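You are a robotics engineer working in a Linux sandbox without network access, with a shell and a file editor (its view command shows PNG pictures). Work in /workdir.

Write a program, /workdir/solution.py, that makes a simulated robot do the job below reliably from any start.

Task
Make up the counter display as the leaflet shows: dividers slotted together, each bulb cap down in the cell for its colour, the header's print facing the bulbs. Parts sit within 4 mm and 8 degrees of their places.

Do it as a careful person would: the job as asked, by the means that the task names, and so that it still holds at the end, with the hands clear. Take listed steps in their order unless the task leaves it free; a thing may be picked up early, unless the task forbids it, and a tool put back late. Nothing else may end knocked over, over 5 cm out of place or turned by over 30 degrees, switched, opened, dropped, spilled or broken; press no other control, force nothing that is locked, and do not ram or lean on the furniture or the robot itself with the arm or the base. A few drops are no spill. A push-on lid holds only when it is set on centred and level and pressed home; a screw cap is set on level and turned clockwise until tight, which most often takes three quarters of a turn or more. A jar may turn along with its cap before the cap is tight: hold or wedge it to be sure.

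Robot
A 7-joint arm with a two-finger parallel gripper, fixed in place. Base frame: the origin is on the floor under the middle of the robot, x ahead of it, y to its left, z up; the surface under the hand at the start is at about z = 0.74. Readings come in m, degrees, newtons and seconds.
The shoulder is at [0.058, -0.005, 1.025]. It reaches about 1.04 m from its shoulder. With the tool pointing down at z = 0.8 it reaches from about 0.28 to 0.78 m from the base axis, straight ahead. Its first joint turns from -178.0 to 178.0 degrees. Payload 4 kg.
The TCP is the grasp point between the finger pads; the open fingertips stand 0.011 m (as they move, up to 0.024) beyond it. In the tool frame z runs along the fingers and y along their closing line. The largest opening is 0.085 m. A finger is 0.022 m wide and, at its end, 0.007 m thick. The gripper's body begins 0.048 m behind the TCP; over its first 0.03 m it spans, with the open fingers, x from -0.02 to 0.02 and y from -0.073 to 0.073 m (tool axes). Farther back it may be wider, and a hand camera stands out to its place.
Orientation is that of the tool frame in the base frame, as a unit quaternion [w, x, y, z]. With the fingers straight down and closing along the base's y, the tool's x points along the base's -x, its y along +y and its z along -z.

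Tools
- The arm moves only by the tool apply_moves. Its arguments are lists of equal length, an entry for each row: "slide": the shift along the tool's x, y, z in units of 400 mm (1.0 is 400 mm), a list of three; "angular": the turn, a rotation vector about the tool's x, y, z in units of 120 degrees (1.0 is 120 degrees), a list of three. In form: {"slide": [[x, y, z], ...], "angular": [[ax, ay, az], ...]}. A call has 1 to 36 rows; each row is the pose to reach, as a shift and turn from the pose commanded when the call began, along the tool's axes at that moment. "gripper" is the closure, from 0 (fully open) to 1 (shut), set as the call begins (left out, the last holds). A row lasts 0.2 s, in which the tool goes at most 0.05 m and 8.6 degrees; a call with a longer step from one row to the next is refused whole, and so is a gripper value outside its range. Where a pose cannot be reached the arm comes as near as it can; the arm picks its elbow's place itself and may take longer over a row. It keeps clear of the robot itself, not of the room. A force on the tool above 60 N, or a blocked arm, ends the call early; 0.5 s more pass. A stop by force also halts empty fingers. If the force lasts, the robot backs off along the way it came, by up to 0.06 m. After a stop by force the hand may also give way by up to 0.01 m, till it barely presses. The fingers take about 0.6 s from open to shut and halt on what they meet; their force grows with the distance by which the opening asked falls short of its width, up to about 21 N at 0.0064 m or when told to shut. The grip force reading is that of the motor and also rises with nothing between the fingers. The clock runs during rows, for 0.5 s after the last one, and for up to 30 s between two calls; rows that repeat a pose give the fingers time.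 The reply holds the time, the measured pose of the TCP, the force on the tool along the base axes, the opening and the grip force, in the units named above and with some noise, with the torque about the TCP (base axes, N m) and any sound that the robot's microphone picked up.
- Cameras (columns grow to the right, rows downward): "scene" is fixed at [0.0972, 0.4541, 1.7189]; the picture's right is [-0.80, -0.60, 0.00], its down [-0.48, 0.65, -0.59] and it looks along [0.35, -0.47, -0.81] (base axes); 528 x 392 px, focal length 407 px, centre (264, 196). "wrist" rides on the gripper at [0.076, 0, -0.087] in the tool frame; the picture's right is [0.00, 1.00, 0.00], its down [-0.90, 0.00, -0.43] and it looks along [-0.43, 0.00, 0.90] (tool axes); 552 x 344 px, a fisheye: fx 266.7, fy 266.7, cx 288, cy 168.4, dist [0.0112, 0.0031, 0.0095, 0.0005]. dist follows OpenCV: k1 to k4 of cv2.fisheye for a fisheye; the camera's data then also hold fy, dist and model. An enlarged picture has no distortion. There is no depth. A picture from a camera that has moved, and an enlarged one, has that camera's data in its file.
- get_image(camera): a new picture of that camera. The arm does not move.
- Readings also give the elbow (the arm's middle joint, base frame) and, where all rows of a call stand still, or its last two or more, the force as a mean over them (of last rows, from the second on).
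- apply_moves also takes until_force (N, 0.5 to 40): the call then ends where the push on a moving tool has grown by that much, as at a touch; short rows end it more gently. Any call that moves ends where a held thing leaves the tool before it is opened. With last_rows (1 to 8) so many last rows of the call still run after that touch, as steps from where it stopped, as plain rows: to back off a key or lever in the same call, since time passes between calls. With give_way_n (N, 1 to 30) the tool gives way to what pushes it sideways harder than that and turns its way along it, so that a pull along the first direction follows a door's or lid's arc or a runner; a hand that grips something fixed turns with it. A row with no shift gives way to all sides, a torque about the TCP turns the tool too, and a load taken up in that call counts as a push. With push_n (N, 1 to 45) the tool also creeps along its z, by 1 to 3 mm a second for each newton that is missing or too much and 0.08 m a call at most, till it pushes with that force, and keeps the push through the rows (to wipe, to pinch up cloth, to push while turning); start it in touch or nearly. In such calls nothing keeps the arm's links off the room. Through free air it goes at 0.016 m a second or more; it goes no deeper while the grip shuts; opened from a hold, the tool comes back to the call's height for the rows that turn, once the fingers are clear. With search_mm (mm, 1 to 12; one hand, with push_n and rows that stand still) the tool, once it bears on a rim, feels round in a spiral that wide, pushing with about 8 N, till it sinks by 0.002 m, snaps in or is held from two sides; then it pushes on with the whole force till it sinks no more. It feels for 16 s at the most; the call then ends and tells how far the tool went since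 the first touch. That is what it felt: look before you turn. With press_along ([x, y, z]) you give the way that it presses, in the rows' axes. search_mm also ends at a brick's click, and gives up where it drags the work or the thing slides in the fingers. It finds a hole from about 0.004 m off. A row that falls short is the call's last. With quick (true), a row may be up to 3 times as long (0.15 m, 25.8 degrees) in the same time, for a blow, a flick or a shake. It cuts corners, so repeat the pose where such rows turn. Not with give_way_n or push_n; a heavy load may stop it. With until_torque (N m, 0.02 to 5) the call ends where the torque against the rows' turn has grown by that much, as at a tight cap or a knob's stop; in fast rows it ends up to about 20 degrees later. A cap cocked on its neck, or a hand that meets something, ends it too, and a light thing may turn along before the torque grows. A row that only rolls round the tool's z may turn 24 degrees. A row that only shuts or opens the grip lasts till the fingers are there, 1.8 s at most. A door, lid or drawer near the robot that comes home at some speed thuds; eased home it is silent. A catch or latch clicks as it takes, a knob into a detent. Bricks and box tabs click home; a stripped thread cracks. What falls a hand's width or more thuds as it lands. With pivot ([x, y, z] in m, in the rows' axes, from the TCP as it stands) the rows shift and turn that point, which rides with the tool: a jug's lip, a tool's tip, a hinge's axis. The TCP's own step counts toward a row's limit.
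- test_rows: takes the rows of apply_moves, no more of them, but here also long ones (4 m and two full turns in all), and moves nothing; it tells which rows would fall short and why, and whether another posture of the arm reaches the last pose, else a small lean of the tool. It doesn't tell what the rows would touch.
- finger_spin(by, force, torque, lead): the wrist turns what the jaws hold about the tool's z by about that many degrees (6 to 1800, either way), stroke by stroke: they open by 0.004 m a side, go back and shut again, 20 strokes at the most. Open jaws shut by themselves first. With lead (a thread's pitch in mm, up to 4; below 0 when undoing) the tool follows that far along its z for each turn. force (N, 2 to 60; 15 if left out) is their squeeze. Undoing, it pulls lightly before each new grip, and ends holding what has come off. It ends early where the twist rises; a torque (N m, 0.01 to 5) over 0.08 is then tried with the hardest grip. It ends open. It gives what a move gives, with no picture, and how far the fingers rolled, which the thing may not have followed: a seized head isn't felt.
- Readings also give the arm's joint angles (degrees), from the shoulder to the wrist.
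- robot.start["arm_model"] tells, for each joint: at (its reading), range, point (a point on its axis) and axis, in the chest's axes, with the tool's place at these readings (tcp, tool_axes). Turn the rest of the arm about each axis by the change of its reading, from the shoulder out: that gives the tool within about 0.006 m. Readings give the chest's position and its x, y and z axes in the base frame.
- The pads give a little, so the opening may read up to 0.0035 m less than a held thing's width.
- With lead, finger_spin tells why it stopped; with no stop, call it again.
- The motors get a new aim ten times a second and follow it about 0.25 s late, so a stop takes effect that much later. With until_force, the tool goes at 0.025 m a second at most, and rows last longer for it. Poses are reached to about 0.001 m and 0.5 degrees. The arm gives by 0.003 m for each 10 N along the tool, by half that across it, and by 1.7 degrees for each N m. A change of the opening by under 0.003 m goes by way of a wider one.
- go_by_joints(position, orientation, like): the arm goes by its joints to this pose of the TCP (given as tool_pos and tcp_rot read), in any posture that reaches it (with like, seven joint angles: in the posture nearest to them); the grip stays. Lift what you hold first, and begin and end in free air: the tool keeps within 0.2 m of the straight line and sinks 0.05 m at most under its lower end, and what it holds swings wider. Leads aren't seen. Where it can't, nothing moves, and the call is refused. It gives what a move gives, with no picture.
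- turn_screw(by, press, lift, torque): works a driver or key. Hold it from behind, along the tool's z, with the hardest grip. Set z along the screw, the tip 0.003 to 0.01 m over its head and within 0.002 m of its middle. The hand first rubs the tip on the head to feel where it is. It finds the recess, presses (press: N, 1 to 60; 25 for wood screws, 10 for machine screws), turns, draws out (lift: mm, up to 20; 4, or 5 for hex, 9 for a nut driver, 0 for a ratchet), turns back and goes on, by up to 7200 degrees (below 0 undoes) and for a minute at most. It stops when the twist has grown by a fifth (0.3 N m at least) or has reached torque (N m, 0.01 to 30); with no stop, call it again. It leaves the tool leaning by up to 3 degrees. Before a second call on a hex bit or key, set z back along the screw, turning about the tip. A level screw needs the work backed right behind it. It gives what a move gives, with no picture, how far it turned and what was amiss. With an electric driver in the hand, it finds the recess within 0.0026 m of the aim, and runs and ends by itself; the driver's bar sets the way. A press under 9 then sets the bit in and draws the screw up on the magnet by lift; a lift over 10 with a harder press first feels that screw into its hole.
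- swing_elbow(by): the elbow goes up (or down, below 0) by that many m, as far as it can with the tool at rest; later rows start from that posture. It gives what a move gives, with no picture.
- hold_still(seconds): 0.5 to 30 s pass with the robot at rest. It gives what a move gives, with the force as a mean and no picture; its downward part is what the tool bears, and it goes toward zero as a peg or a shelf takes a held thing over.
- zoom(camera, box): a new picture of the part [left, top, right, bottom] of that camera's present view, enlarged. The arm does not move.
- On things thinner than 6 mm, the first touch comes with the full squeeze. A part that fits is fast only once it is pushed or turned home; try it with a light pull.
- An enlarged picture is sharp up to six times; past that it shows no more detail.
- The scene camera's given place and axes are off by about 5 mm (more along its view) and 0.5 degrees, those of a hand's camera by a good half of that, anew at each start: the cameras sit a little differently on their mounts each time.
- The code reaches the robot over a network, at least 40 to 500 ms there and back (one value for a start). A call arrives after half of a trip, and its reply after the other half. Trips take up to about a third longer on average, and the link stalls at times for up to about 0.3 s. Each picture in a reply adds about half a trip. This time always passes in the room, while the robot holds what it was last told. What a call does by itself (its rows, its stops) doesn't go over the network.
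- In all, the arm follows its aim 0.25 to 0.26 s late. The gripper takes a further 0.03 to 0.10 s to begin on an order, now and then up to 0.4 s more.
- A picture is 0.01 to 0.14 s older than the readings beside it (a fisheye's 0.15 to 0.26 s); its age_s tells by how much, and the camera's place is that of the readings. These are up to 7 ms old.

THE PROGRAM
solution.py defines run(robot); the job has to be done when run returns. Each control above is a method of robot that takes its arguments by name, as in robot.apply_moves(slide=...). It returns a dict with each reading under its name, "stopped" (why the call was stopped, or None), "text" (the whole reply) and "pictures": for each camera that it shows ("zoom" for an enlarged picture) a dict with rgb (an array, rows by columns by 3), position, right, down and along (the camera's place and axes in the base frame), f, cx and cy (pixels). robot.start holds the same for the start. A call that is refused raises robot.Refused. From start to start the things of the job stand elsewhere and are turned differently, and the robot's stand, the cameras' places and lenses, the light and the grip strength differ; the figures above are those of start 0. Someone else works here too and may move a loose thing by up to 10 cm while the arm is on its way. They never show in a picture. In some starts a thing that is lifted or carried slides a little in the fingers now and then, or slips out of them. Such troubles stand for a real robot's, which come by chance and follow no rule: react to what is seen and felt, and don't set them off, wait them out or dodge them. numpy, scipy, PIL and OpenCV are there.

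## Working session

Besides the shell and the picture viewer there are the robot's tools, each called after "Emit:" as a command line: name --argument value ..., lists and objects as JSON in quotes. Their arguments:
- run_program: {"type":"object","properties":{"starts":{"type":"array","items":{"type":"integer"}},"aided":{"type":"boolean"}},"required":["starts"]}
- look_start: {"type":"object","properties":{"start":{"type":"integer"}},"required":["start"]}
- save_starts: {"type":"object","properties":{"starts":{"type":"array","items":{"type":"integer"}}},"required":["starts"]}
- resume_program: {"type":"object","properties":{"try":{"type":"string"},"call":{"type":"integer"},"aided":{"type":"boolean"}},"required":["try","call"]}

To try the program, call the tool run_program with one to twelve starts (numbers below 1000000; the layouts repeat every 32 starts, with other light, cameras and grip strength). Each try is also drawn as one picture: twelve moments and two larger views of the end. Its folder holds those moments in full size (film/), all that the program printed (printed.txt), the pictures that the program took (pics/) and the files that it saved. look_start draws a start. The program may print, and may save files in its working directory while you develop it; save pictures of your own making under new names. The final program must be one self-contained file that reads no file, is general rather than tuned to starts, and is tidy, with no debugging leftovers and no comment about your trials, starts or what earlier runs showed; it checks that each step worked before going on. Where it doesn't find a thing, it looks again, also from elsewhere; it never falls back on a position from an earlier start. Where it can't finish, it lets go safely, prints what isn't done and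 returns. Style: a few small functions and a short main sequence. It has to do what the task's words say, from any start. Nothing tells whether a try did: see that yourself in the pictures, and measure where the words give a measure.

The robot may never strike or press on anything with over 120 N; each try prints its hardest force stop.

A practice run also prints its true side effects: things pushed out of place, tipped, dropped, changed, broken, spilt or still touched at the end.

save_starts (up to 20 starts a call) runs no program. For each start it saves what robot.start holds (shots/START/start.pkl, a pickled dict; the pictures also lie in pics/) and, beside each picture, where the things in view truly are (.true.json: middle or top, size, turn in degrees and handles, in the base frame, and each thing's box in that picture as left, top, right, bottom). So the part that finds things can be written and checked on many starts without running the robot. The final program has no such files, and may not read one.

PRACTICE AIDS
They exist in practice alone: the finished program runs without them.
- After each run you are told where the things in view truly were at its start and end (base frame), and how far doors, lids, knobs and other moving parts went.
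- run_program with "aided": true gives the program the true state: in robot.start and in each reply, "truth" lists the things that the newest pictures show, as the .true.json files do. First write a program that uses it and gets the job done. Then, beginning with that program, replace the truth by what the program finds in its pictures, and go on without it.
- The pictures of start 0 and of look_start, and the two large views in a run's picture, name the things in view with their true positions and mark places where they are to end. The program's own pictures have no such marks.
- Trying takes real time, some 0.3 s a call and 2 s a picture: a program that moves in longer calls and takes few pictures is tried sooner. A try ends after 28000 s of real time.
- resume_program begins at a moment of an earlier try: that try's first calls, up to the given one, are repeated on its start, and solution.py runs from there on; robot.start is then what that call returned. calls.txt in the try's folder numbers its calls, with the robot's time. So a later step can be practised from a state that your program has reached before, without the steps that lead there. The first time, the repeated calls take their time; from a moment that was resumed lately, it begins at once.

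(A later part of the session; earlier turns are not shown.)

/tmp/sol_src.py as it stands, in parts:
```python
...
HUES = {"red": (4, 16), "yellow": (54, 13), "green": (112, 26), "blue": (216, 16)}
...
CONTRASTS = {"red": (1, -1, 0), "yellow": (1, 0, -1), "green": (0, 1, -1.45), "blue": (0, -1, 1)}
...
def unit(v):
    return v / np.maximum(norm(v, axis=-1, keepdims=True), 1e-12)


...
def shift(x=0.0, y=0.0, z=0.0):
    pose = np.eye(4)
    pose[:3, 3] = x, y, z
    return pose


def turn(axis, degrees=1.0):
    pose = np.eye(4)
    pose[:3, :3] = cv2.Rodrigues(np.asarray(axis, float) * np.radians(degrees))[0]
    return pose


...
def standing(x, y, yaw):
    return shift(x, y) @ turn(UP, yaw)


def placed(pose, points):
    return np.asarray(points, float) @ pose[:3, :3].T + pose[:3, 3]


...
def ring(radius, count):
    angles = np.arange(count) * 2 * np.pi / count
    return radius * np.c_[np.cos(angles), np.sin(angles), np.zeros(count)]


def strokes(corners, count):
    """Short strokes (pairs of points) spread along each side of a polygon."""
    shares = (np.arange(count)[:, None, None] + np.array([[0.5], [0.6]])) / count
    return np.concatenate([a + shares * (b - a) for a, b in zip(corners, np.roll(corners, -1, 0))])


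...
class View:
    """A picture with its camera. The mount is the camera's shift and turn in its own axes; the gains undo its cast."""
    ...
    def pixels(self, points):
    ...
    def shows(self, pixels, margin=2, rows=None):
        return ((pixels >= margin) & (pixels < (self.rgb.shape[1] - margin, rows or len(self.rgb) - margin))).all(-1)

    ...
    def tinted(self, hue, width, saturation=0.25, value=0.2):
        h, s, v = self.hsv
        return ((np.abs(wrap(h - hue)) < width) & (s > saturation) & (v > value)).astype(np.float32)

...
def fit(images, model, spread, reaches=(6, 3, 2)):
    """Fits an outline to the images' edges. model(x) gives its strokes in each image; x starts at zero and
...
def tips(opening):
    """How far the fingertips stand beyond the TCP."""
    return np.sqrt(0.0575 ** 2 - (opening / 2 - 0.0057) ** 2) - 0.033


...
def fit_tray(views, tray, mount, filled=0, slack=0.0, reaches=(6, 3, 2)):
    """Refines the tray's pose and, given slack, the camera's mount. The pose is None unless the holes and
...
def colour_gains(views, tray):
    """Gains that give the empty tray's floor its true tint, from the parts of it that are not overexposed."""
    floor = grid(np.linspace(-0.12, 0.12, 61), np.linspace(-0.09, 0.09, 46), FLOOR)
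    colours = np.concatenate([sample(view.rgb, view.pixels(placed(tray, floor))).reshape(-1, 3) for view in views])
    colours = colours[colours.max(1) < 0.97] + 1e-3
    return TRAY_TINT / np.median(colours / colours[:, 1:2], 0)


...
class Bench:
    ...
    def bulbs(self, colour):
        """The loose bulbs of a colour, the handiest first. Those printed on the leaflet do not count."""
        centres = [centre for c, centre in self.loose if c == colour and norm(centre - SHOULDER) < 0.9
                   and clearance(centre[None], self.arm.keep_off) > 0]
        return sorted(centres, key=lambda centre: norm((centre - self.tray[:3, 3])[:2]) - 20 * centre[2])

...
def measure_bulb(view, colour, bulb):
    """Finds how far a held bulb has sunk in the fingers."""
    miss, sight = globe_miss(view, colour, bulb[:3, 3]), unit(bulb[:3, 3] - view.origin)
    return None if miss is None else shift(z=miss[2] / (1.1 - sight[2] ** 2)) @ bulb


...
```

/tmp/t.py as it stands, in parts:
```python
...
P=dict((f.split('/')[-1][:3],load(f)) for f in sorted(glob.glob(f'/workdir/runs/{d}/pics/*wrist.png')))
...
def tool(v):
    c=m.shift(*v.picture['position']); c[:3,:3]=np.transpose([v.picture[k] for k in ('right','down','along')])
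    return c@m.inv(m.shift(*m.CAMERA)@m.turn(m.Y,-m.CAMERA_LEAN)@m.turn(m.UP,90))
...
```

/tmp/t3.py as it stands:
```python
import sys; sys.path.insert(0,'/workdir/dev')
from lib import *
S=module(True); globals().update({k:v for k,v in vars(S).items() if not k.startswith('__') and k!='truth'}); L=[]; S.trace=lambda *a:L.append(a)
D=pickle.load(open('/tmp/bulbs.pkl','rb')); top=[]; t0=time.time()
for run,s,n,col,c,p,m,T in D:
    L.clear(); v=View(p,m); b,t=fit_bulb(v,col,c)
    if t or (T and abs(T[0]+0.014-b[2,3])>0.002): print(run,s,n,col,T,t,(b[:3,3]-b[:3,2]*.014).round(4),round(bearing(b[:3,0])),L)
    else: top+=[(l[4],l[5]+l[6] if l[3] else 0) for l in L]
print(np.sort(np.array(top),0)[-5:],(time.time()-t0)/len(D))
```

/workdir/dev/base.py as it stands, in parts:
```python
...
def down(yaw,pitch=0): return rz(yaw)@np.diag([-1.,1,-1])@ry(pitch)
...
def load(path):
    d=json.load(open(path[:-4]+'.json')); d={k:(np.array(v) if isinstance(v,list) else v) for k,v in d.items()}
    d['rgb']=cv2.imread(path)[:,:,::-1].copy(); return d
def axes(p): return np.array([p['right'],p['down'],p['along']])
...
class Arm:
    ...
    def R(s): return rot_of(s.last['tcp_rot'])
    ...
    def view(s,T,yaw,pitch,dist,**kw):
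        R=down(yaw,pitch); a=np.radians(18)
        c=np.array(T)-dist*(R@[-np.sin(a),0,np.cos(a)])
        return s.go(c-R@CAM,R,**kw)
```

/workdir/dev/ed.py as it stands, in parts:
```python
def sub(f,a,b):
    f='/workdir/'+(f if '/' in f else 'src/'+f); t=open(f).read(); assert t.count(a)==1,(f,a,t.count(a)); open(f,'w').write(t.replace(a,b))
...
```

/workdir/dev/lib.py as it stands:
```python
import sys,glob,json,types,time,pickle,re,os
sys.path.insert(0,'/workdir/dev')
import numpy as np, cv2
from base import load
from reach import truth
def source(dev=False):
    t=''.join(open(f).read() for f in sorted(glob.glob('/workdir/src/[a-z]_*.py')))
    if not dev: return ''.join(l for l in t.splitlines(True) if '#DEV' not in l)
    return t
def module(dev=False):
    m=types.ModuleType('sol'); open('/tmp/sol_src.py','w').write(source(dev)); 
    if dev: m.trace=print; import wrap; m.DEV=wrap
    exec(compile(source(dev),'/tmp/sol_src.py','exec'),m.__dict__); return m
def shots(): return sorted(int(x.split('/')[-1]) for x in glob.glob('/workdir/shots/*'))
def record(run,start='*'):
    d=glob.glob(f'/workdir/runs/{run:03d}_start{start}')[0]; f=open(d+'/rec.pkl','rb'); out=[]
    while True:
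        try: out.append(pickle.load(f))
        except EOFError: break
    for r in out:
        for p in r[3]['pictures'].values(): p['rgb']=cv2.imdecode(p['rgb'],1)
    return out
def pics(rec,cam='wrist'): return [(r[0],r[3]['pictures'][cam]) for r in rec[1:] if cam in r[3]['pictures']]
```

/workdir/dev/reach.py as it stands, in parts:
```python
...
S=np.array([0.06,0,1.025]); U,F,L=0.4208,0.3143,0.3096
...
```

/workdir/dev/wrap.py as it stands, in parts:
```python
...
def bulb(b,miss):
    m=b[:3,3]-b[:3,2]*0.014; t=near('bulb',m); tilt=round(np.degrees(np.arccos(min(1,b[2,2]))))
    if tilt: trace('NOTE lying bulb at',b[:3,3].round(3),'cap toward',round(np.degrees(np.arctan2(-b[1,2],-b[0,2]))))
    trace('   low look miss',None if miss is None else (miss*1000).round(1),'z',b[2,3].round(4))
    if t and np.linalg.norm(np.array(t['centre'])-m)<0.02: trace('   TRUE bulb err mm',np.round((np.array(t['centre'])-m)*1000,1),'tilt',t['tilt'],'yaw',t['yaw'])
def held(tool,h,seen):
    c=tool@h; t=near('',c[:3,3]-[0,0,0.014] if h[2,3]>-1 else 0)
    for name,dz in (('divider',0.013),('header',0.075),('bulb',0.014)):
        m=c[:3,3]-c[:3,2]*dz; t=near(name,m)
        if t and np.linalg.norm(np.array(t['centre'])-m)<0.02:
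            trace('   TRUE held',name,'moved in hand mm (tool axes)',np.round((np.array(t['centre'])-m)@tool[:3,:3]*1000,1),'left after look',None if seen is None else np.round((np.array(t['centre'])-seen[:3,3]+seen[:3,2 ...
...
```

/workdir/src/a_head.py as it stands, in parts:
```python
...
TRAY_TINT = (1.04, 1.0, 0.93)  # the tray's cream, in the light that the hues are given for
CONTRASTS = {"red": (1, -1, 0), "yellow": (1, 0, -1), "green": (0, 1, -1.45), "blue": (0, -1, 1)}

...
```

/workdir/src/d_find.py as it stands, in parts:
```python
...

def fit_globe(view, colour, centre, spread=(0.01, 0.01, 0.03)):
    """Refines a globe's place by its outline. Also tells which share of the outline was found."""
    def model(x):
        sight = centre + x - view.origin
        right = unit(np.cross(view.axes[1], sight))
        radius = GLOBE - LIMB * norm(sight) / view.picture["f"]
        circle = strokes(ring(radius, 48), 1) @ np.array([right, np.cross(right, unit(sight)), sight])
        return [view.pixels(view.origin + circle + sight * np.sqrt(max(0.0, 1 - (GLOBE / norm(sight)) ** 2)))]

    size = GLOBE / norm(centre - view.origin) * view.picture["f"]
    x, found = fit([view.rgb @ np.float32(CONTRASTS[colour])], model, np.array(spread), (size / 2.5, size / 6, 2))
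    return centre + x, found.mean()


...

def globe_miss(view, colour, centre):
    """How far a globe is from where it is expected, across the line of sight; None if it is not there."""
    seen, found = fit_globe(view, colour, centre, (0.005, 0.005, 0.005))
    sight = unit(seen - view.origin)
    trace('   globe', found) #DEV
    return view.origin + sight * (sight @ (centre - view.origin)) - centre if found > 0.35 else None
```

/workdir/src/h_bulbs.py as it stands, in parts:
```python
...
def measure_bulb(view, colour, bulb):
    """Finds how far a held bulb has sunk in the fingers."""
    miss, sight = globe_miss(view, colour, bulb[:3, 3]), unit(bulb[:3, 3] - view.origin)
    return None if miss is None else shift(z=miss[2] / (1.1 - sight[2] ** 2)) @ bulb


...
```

```bash
cd /workdir && cat > dev/mk_held.py <<'E'
from lib import *
m=module(); out=[]
for d in sorted(glob.glob('/workdir/runs/04[2-9]*/rec.pkl')+glob.glob('/workdir/runs/050*/rec.pkl')):
    f=open(d,'rb'); R=[]
    while True:
        try: R.append(pickle.load(f))
        except Exception: break
    W=[r for r in R[1:] if 'wrist' in r[3]['pictures']]
    if len(W)<20 or not R[0][3].get('truth'): continue
    def pic(r):
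        p=dict(r[3]['pictures']['wrist']); p['rgb']=cv2.imdecode(p['rgb'],1); return p
    t=[t for t in W[1][3]['truth'] if 'tray' in t['name']]
    if not t: continue
    tray=m.standing(*t[0]['centre'][:2],t[0]['yaw'])@m.shift(0,-0.0037)
    cal=[m.View(pic(r)) for r in W[1:5]]
    t0,mount=m.fit_tray(cal,tray,np.zeros(6),slack=1.0,reaches=(9,4,2,2))
    if t0 is None: print('nocal',d); continue
    gains=m.colour_gains(cal,t0)
    for r in W:
        q=r[3]
        if not (0.038<q['gripper_width']<0.0465 and q['grip_force']>5): continue
        p=pic(r); c=m.shift(*p['position']); c[:3,:3]=np.transpose([p[k] for k in ('right','down','along')])
        T=c@m.inv(m.shift(*m.CAMERA)@m.turn(m.Y,-m.CAMERA_LEAN)@m.turn(m.UP,90)); nom=m.placed(T,[0,0,m.tips(0.045)-0.008])
        if abs(nom[2]-m.HOVER-m.STEM)>0.012: continue
        B=[b for b in q['truth'] if 'bulb' in b['name'] and np.linalg.norm(np.array(b['centre'])+[0,0,.014]-nom)<0.015]
        if B: out.append((d.split('/')[-2],r[0],r[3]['pictures']['wrist'],mount,gains,T,nom,B[0]['name'].split()[0],np.array(B[0]['centre'])+[0,0,.014]))
pickle.dump(out,open('/tmp/held.pkl','wb')); print(len(out))
E
time python dev/mk_held.py
cat > dev/t_held.py <<'E'
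from lib import *
m=module(); D=pickle.load(open('/tmp/held.pkl','rb')); E={}
for d,n,p,mount,gains,T,nom,col,true in D:
    p=dict(p); p['rgb']=cv2.imdecode(p['rgb'],1); v=m.View(p,mount,gains)
    s=m.measure_bulb(v,col,m.shift(*nom)); e=((nom if s is None else s[:3,3])-true)[2]*1000
    E.setdefault(col,[]).append((e,s is None))
    if abs(e)>3: print(d,n,col,'err',round(e,1),'true-nom',np.round((true-nom)*1000,1),'none' if s is None else '','pitch',round(np.degrees(np.arcsin(T[2,0]))))
for c,e in E.items():
    e=np.array(e); print(c,len(e),'none',int(e[:,1].sum()),'mean',e[:,0].mean().round(2),'sd',e[:,0].std().round(2),'range',e[:,0].min().round(1),e[:,0].max().round(1))
E
python dev/t_held.py
```

```text
Traceback (most recent call last):
  File "/workdir/dev/mk_held.py", line 21, in <module>
    if not (0.038<q['gripper_width']<0.0465 and q['grip_force']>5): continue
                  ~^^^^^^^^^^^^^^^^^
KeyError: 'gripper_width'

real	0m1.163s
user	0m1.205s
sys	0m0.146s
Traceback (most recent call last):
  File "/workdir/dev/t_held.py", line 2, in <module>
    m=module(); D=pickle.load(open('/tmp/held.pkl','rb')); E={}
                              ~~~~^^^^^^^^^^^^^^^^^^^^^^
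FileNotFoundError: [Errno 2] No such file or directory: '/tmp/held.pkl'
```

```bash
cd /workdir && sed -i "s/    W=\[r for r in R\[1:\] if 'wrist' in r\[3\]\['pictures'\]\]/    for a,b in zip(R,R[1:]):\n        for k in ('gripper_width','grip_force'): b[3].setdefault(k,a[3][k])\n&/" dev/mk_held.py && time python dev/mk_held.py && python dev/t_held.py
```

```text
576
042_start123 250 green err 5.0 true-nom [-0.8  1.3 -0.3]  pitch 0
044_start120 104 green err 4.3 true-nom [ 0.5  0.  -1.3]  pitch 8
044_start132 259 green err -3.2 true-nom [-0.8 -1.   0.1]  pitch -20
048_start143 230 yellow err 3.0 true-nom [-0.8 -1.1  8. ]  pitch 12
048_start152 99 green err 4.1 true-nom [-0.1  0.7  0.1]  pitch 8
049_start156 181 green err 6.8 true-nom [-0.6 -0.6 -0.2]  pitch 12
049_start157 110 green err 7.3 true-nom [-0.1 -0.4 -0.3]  pitch 8
049_start163 302 green err -3.1 true-nom [ 1.2 -2.1  0.8]  pitch 52
050_start173 268 green err 4.2 true-nom [ 0.7 -0.5 -0.6]  pitch -8
050_start196 266 green err -3.2 true-nom [-0.6 -1.9  1. ]  pitch -20
green 193 none 0 mean 0.43 sd 1.32 range -3.2 7.3
yellow 128 none 0 mean -0.01 sd 0.98 range -2.8 3.0
blue 128 none 0 mean 0.01 sd 0.82 range -2.2 1.9
red 127 none 0 mean -0.24 sd 0.92 range -2.8 1.7
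real	0m37.533s
user	0m36.153s
sys	0m1.524s
```

```bash
cd /workdir && cat > /tmp/t2.py <<'E'
import sys; sys.path.insert(0,'/workdir/dev')
from lib import *
m=module(); D=pickle.load(open('/tmp/held.pkl','rb'))
V=[]
for d,n,p,mount,gains,T,nom,col,true in D:
    p=dict(p); p['rgb']=cv2.imdecode(p['rgb'],1); V.append((m.View(p,mount,gains),nom,col,true,d,n))
def base(v,c): return v.rgb@np.float32(m.CONTRASTS[c])
def masked(v,c): return base(v,c)*(1-sum(v.tinted(*h,0.4) for k,h in m.HUES.items() if k!=c))
def soft(v,c):
    im=base(v,c); return im-(3*np.maximum(v.rgb[...,0]-v.rgb[...,1],0) if c=='green' else 0)
def mk(img,spread,first=2.5):
    def f(v,c,centre):
        def model(x):
            sight=centre+x-v.origin; right=m.unit(np.cross(v.axes[1],sight)); radius=m.GLOBE-m.LIMB*m.norm(sight)/v.picture['f']
            circle=m.strokes(m.ring(radius,48),1)@np.array([right,np.cross(right,m.unit(sight)),sight])
            return [v.pixels(v.origin+circle+sight*np.sqrt(1-(m.GLOBE/m.norm(sight))**2))]
        size=m.GLOBE/m.norm(centre-v.origin)*v.picture['f']
        x,found=m.fit([img(v,c)],model,np.array(spread),(size/first,size/6,2))
        if found.mean()<0.35: return None
        seen=centre+x; s=m.unit(seen-v.origin); miss=v.origin+s*(s@(centre-v.origin))-centre; s=m.unit(centre-v.origin)
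        return miss[2]/(1.1-s[2]**2)
    return f
for name,f in dict(base=mk(base,[.005]*3),masked=mk(masked,[.005]*3),soft=mk(soft,[.005]*3),tight=mk(base,[.0002,.0002,.005]),mtight=mk(masked,[.0002,.0002,.005])).items():
    E={}
    for v,nom,col,true,d,n in V:
        z=f(v,col,nom); E.setdefault(col,[]).append(((nom[2]+(z or 0)-true[2])*1000,z is None))
    print(name,'|'.join(f" {c} none {int(e[:,1].sum())} sd {e[:,0].std():.2f} [{e[:,0].min():.1f},{e[:,0].max():.1f}] " for c,e in ((c,np.array(e)) for c,e in E.items())))
E
python /tmp/t2.py
```

```text
base  green none 0 sd 1.32 [-3.2,7.3] | yellow none 0 sd 0.98 [-2.8,3.0] | blue none 0 sd 0.82 [-2.2,1.9] | red none 0 sd 0.92 [-2.8,1.7] 
masked  green none 4 sd 1.25 [-3.4,7.3] | yellow none 0 sd 0.99 [-2.9,3.1] | blue none 0 sd 0.82 [-2.2,2.0] | red none 0 sd 0.92 [-2.9,1.7] 
soft  green none 3 sd 1.05 [-3.2,3.6] | yellow none 0 sd 0.98 [-2.8,3.0] | blue none 0 sd 0.82 [-2.2,1.9] | red none 0 sd 0.92 [-2.8,1.7] 
tight  green none 0 sd 1.29 [-3.5,7.1] | yellow none 0 sd 0.98 [-2.8,3.1] | blue none 0 sd 0.82 [-2.2,1.9] | red none 0 sd 0.92 [-2.8,1.8] 
mtight  green none 2 sd 1.28 [-3.5,7.1] | yellow none 0 sd 0.99 [-2.9,3.1] | blue none 0 sd 0.83 [-2.2,1.9] | red none 0 sd 0.91 [-2.9,1.8] 
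```

```bash
cd /workdir && cp -r src /tmp/src_052 && python - <<'E'
import sys; sys.path.insert(0,'/workdir/dev')
from ed import sub
sub('a_head.py','''CONTRASTS = {"red": (1, -1, 0), "yellow": (1, 0, -1), "green": (0, 1, -1.45), "blue": (0, -1, 1)}''',
'''# Mixes of red, green and blue, the least of which sets a globe off against the table, the tray and other bulbs.
CONTRASTS = {"red": [(1, -1, 0)], "yellow": [(1, 0, -1)], "green": [(0, 1, -1.45), (-3, 4, -1.45)],
             "blue": [(0, -1, 1)]}''')
sub('d_find.py','''    x, found = fit([view.rgb @ np.float32(CONTRASTS[colour])], model, np.array(spread), (size / 2.5, size / 6, 2))''',
'''    image = functools.reduce(np.minimum, (view.rgb @ mix for mix in np.float32(CONTRASTS[colour])))
    x, found = fit([image], model, np.array(spread), (size / 2.5, size / 6, 2))''')
E
python dev/t_held.py
cat > dev/t_green.py <<'E'
from lib import *
m=module(); H=pickle.load(open('/tmp/held.pkl','rb')); cal={h[0]:h[3:5] for h in H}; rng=np.random.default_rng(0)
NEW=m.CONTRASTS['green']; S={}
for d in list(cal)[int(sys.argv[1])::int(sys.argv[2])]:
    f=open(f'/workdir/runs/{d}/rec.pkl','rb'); w=0
    while True:
        try: n,name,kw,q=pickle.load(f)
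        except Exception: break
        w=q.get('gripper_width',w)
        if 'wrist' not in q['pictures'] or n<12: continue
        p=dict(q['pictures']['wrist']); p['rgb']=cv2.imdecode(p['rgb'],1); v=m.View(p,*cal[d])
        for b in q['truth']:
            if 'green' not in b['name'] or b['tilt']>4 or b['centre'][2]>0.785: continue
            c=np.array(b['centre'])+[0,0,.014]; px=v.pixels(c); dist=np.linalg.norm(c-v.origin)
            if not v.shows(px,25,m.FINGER_ROW-10) or dist>0.4: continue
            tr=[t for t in q['truth'] if 'tray' in t['name']]
            key=('cell' if tr and np.abs(m.placed(m.inv(m.standing(*tr[0]['centre'][:2],tr[0]['yaw'])),c)[:2]/[.12,.09]).max()<1 else 'loose', 'near' if dist<0.19 else 'far')
            g=c+rng.normal(0,0.0015,3); row=[]
            for con in (NEW[:1],NEW):
                m.CONTRASTS['green']=con; s,fo=m.fit_globe(v,'green',g,(0.005,)*3)
                row+=[np.linalg.norm(np.cross(m.unit(s-v.origin),c-v.origin))*1000,(np.linalg.norm(s-v.origin)-dist)*1000,fo]
            S.setdefault(key,[]).append(row)
for k,r in sorted(S.items()):
    r=np.array(r)
    for name,a in (('old',r[:,:3]),('new',r[:,3:])):
        print(k,len(r),name,'miss p50/95/99',np.percentile(a[:,0],[50,95,99]).round(1),'depth p5/50/95',np.percentile(a[:,1],[5,50,95]).round(1),'found p1/5/50',np.percentile(a[:,2],[1,5,50]).round(2),'<.35:',(a[:,2]<=.35).sum(),'<.6:',(a[:,2]<=.6).sum())
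E
time python dev/t_green.py 0 2
```

```text
042_start123 250 green err 3.6 true-nom [-0.8  1.3 -0.3]  pitch 0
042_start97 103 green err 3.2 true-nom [-2.7  0.7 -1.3]  pitch 0
042_start98 105 green err 3.3 true-nom [-1.1 -1.5 -1.3]  pitch 0
048_start142 189 green err -3.2 true-nom [-2.2  0.1  3.2] none pitch -8
048_start143 230 yellow err 3.0 true-nom [-0.8 -1.1  8. ]  pitch 12
green 193 none 3 mean 0.12 sd 1.05 range -3.2 3.6
yellow 128 none 0 mean -0.01 sd 0.98 range -2.8 3.0
blue 128 none 0 mean 0.01 sd 0.82 range -2.2 1.9
red 127 none 0 mean -0.24 sd 0.92 range -2.8 1.7
('cell', 'far') 691 old miss p50/95/99 [1.1 2.2 3.1] depth p5/50/95 [ 6.3 12.7 21.4] found p1/5/50 [0.42 0.6  0.9 ] <.35: 1 <.6: 28
('cell', 'far') 691 new miss p50/95/99 [1.5 3.1 5.3] depth p5/50/95 [-17.   -1.8  14. ] found p1/5/50 [0.44 0.58 0.77] <.35: 4 <.6: 42
('cell', 'near') 280 old miss p50/95/99 [1.  2.  2.6] depth p5/50/95 [ 4.5  8.6 12.1] found p1/5/50 [0.45 0.56 0.71] <.35: 1 <.6: 36
('cell', 'near') 280 new miss p50/95/99 [1.5 2.3 3.1] depth p5/50/95 [-4.8  0.6  7.1] found p1/5/50 [0.47 0.54 0.73] <.35: 0 <.6: 32
('loose', 'far') 269 old miss p50/95/99 [0.8 1.6 1.9] depth p5/50/95 [-1.9  2.7  6.9] found p1/5/50 [0.81 0.85 0.98] <.35: 0 <.6: 0
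('loose', 'far') 269 new miss p50/95/99 [0.8 1.6 2. ] depth p5/50/95 [-2.5  2.5  6.9] found p1/5/50 [0.75 0.83 0.98] <.35: 0 <.6: 0
('loose', 'near') 110 old miss p50/95/99 [0.8 1.3 1.5] depth p5/50/95 [0.4 2.5 4.6] found p1/5/50 [0.76 0.91 1.  ] <.35: 0 <.6: 0
('loose', 'near') 110 new miss p50/95/99 [0.8 1.3 1.6] depth p5/50/95 [-0.1  2.3  4.4] found p1/5/50 [0.77 0.86 0.98] <.35: 0 <.6: 0
real	3m43.250s
user	3m40.007s
sys	0m4.370s
```

```bash
cd /workdir && cp /tmp/src_052/*.py src/ && python - <<'E'
t=open('/tmp/t2.py').read()
a=t.index('for name,f in dict('); b=t.index('.items():',a)
t=t[:a]+"for name,f in dict(base=mk(base,[.005]*3),r4=mk(base,[.005]*3,4),r5=mk(base,[.005]*3,5),r6=mk(base,[.005]*3,6),r8=mk(base,[.005]*3,8),r5t=mk(base,[.002]*3,5))"+t[b:]
t+='''    print('   sunk:',[(round((true-nom)[2]*1000,1),round(1000*(f(v,col,nom) or 0),1)) for v,nom,col,true,d,n in V if abs((true-nom)[2])>0.004])
'''
t=t.replace("round((true-nom)[2]*1000,1),round(1000*(f(v,col,nom) or 0),1)","round(float((true-nom)[2])*1000,1),round(1000*float(f(v,col,nom) or 0),1)")
open('/tmp/t3.py','w').write(t)
E
python /tmp/t3.py
```

```text
base  green none 0 sd 1.32 [-3.2,7.3] | yellow none 0 sd 0.98 [-2.8,3.0] | blue none 0 sd 0.82 [-2.2,1.9] | red none 0 sd 0.92 [-2.8,1.7] 
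   sunk: [(5.7, 4.5), (4.1, 4.0), (4.3, 4.2), (4.3, 4.3), (6.1, 5.5), (7.5, 4.8), (5.7, 5.2), (5.7, 4.9), (8.0, 11.1), (6.2, 5.9), (4.2, 2.9), (4.1, 1.3), (5.5, 7.0), (4.7, 4.5), (5.6, 4.1), (4.2, 3.7), (7.5, 5.1), (5.2, 4.5)]
r4  green none 0 sd 1.01 [-3.2,4.1] | yellow none 0 sd 0.97 [-2.8,2.5] | blue none 0 sd 0.82 [-2.2,1.9] | red none 0 sd 0.93 [-2.8,1.8] 
   sunk: [(5.7, 4.5), (4.1, 4.0), (4.3, 4.2), (4.3, 4.2), (6.1, 5.5), (7.5, 4.7), (5.7, 5.2), (5.7, 4.9), (8.0, 10.5), (6.2, 5.9), (4.2, 2.9), (4.1, 1.3), (5.5, 7.0), (4.7, 4.5), (5.6, 4.0), (4.2, 3.7), (7.5, 5.2), (5.2, 4.5)]
r5  green none 0 sd 0.91 [-3.2,2.7] | yellow none 0 sd 0.98 [-3.0,2.5] | blue none 0 sd 0.82 [-2.2,1.9] | red none 0 sd 0.92 [-2.8,1.7] 
   sunk: [(5.7, 4.5), (4.1, 4.0), (4.3, 4.2), (4.3, 4.3), (6.1, 5.5), (7.5, 4.7), (5.7, 5.2), (5.7, 4.9), (8.0, 5.0), (6.2, 5.9), (4.2, 2.9), (4.1, 1.3), (5.5, 7.0), (4.7, 4.5), (5.6, 4.0), (4.2, 3.7), (7.5, 5.2), (5.2, 4.5)]
r6  green none 0 sd 0.91 [-3.2,2.7] | yellow none 0 sd 0.97 [-2.8,2.5] | blue none 0 sd 0.82 [-2.2,1.9] | red none 0 sd 0.92 [-2.8,1.7] 
   sunk: [(5.7, 4.5), (4.1, 4.0), (4.3, 4.2), (4.3, 4.3), (6.1, 5.5), (7.5, 4.7), (5.7, 5.2), (5.7, 4.9), (8.0, 5.5), (6.2, 5.9), (4.2, 2.9), (4.1, 1.3), (5.5, 7.0), (4.7, 4.5), (5.6, 4.1), (4.2, 3.7), (7.5, 5.2), (5.2, 4.5)]
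r8  green none 0 sd 0.91 [-3.1,2.7] | yellow none 0 sd 0.97 [-2.9,2.5] | blue none 0 sd 0.82 [-2.2,1.9] | red none 0 sd 0.91 [-2.8,1.7] 
   sunk: [(5.7, 4.5), (4.1, 4.0), (4.3, 4.2), (4.3, 4.2), (6.1, 5.5), (7.5, 4.8), (5.7, 5.2), (5.7, 4.9), (8.0, 5.6), (6.2, 6.0), (4.2, 2.9), (4.1, 1.3), (5.5, 7.0), (4.7, 4.5), (5.6, 4.0), (4.2, 3.7), (7.5, 5.3), (5.2, 4.5)]
r5t  green none 0 sd 0.91 [-3.2,2.7] | yellow none 0 sd 0.97 [-2.8,2.5] | blue none 0 sd 0.82 [-2.2,1.9] | red none 0 sd 0.92 [-2.8,1.7] 
   sunk: [(5.7, 4.5), (4.1, 4.0), (4.3, 4.2), (4.3, 4.3), (6.1, 5.5), (7.5, 4.7), (5.7, 5.2), (5.7, 4.9), (8.0, 5.3), (6.2, 5.9), (4.2, 2.9), (4.1, 1.3), (5.5, 7.0), (4.7, 4.5), (5.6, 4.0), (4.2, 3.7), (7.5, 5.1), (5.2, 4.5)]
```

```bash
cd /workdir && python - <<'E'
import sys; sys.path.insert(0,'/workdir/dev')
from ed import sub
sub('d_find.py','''def fit_globe(view, colour, centre, spread=(0.01, 0.01, 0.03)):
    """Refines a globe's place by its outline. Also tells which share of the outline was found."""''',
'''def fit_globe(view, colour, centre, spread=(0.01, 0.01, 0.03), reach=0.4):
    """Refines a globe's place by its outline, sought within reach radii. Also tells which share of it was found."""''')
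sub('d_find.py','(size / 2.5, size / 6, 2))','(size * reach, size / 6, 2))')
sub('d_find.py','''def globe_miss(view, colour, centre):''','''def globe_miss(view, colour, centre, reach=0.4):''')
sub('d_find.py','''    seen, found = fit_globe(view, colour, centre, (0.005, 0.005, 0.005))
    sight =''','''    seen, found = fit_globe(view, colour, centre, (0.005, 0.005, 0.005), reach)
    sight =''')
sub('h_bulbs.py','''    """Finds how far a held bulb has sunk in the fingers."""
    miss, sight = globe_miss(view, colour, bulb[:3, 3]), unit''','''    """Finds how far a held bulb has slid up or down. The reach is short, lest a bulb behind it pass for its rim."""
    miss, sight = globe_miss(view, colour, bulb[:3, 3], reach=1 / 6), unit''')
E
python dev/t_held.py; cat >> /tmp/t.py <<'E'
for n in ('318','329','338','348','375'):
    v=m.View(P[n],mount,gains); T=tool(v); nom=m.placed(T,[0,0,m.tips(0.045)-0.008]); s=m.measure_bulb(v,'green',m.shift(*nom)); print(n,None if s is None else round((s[2,3]-nom[2])*1000,1))
E
python /tmp/t.py | tail -5; python build.py final && grep -nE "DEV|trace|truth|open\(|pickle" solution.py; awk 'length>120' solution.py; diff /tmp/final_052.py solution.py; cp solution.py /tmp/final_053.py; md5sum solution.py
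```

```text
049_start163 302 green err -3.2 true-nom [ 1.2 -2.1  0.8]  pitch 52
green 193 none 0 mean 0.27 sd 0.91 range -3.2 2.7
yellow 128 none 0 mean -0.05 sd 0.97 range -2.8 2.5
blue 128 none 0 mean 0.01 sd 0.82 range -2.2 1.9
red 127 none 0 mean -0.24 sd 0.92 range -2.8 1.7
318 -1.3
329 -0.6
338 -0.0
348 0.3
375 1.0
1513 lines
646,647c646,647
< def fit_globe(view, colour, centre, spread=(0.01, 0.01, 0.03)):
<     """Refines a globe's place by its outline. Also tells which share of the outline was found."""
---
> def fit_globe(view, colour, centre, spread=(0.01, 0.01, 0.03), reach=0.4):
>     """Refines a globe's place by its outline, sought within reach radii. Also tells which share of it was found."""
656c656
<     x, found = fit([view.rgb @ np.float32(CONTRASTS[colour])], model, np.array(spread), (size / 2.5, size / 6, 2))
---
>     x, found = fit([view.rgb @ np.float32(CONTRASTS[colour])], model, np.array(spread), (size * reach, size / 6, 2))
712c712
< def globe_miss(view, colour, centre):
---
> def globe_miss(view, colour, centre, reach=0.4):
714c714
<     seen, found = fit_globe(view, colour, centre, (0.005, 0.005, 0.005))
---
>     seen, found = fit_globe(view, colour, centre, (0.005, 0.005, 0.005), reach)
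1135,1136c1135,1136
<     """Finds how far a held bulb has sunk in the fingers."""
<     miss, sight = globe_miss(view, colour, bulb[:3, 3]), unit(bulb[:3, 3] - view.origin)
---
>     """Finds how far a held bulb has slid up or down. The reach is short, lest a bulb behind it pass for its rim."""
>     miss, sight = globe_miss(view, colour, bulb[:3, 3], reach=1 / 6), unit(bulb[:3, 3] - view.origin)
48a31b69f71c976c6e3a77be27407de6  solution.py
```

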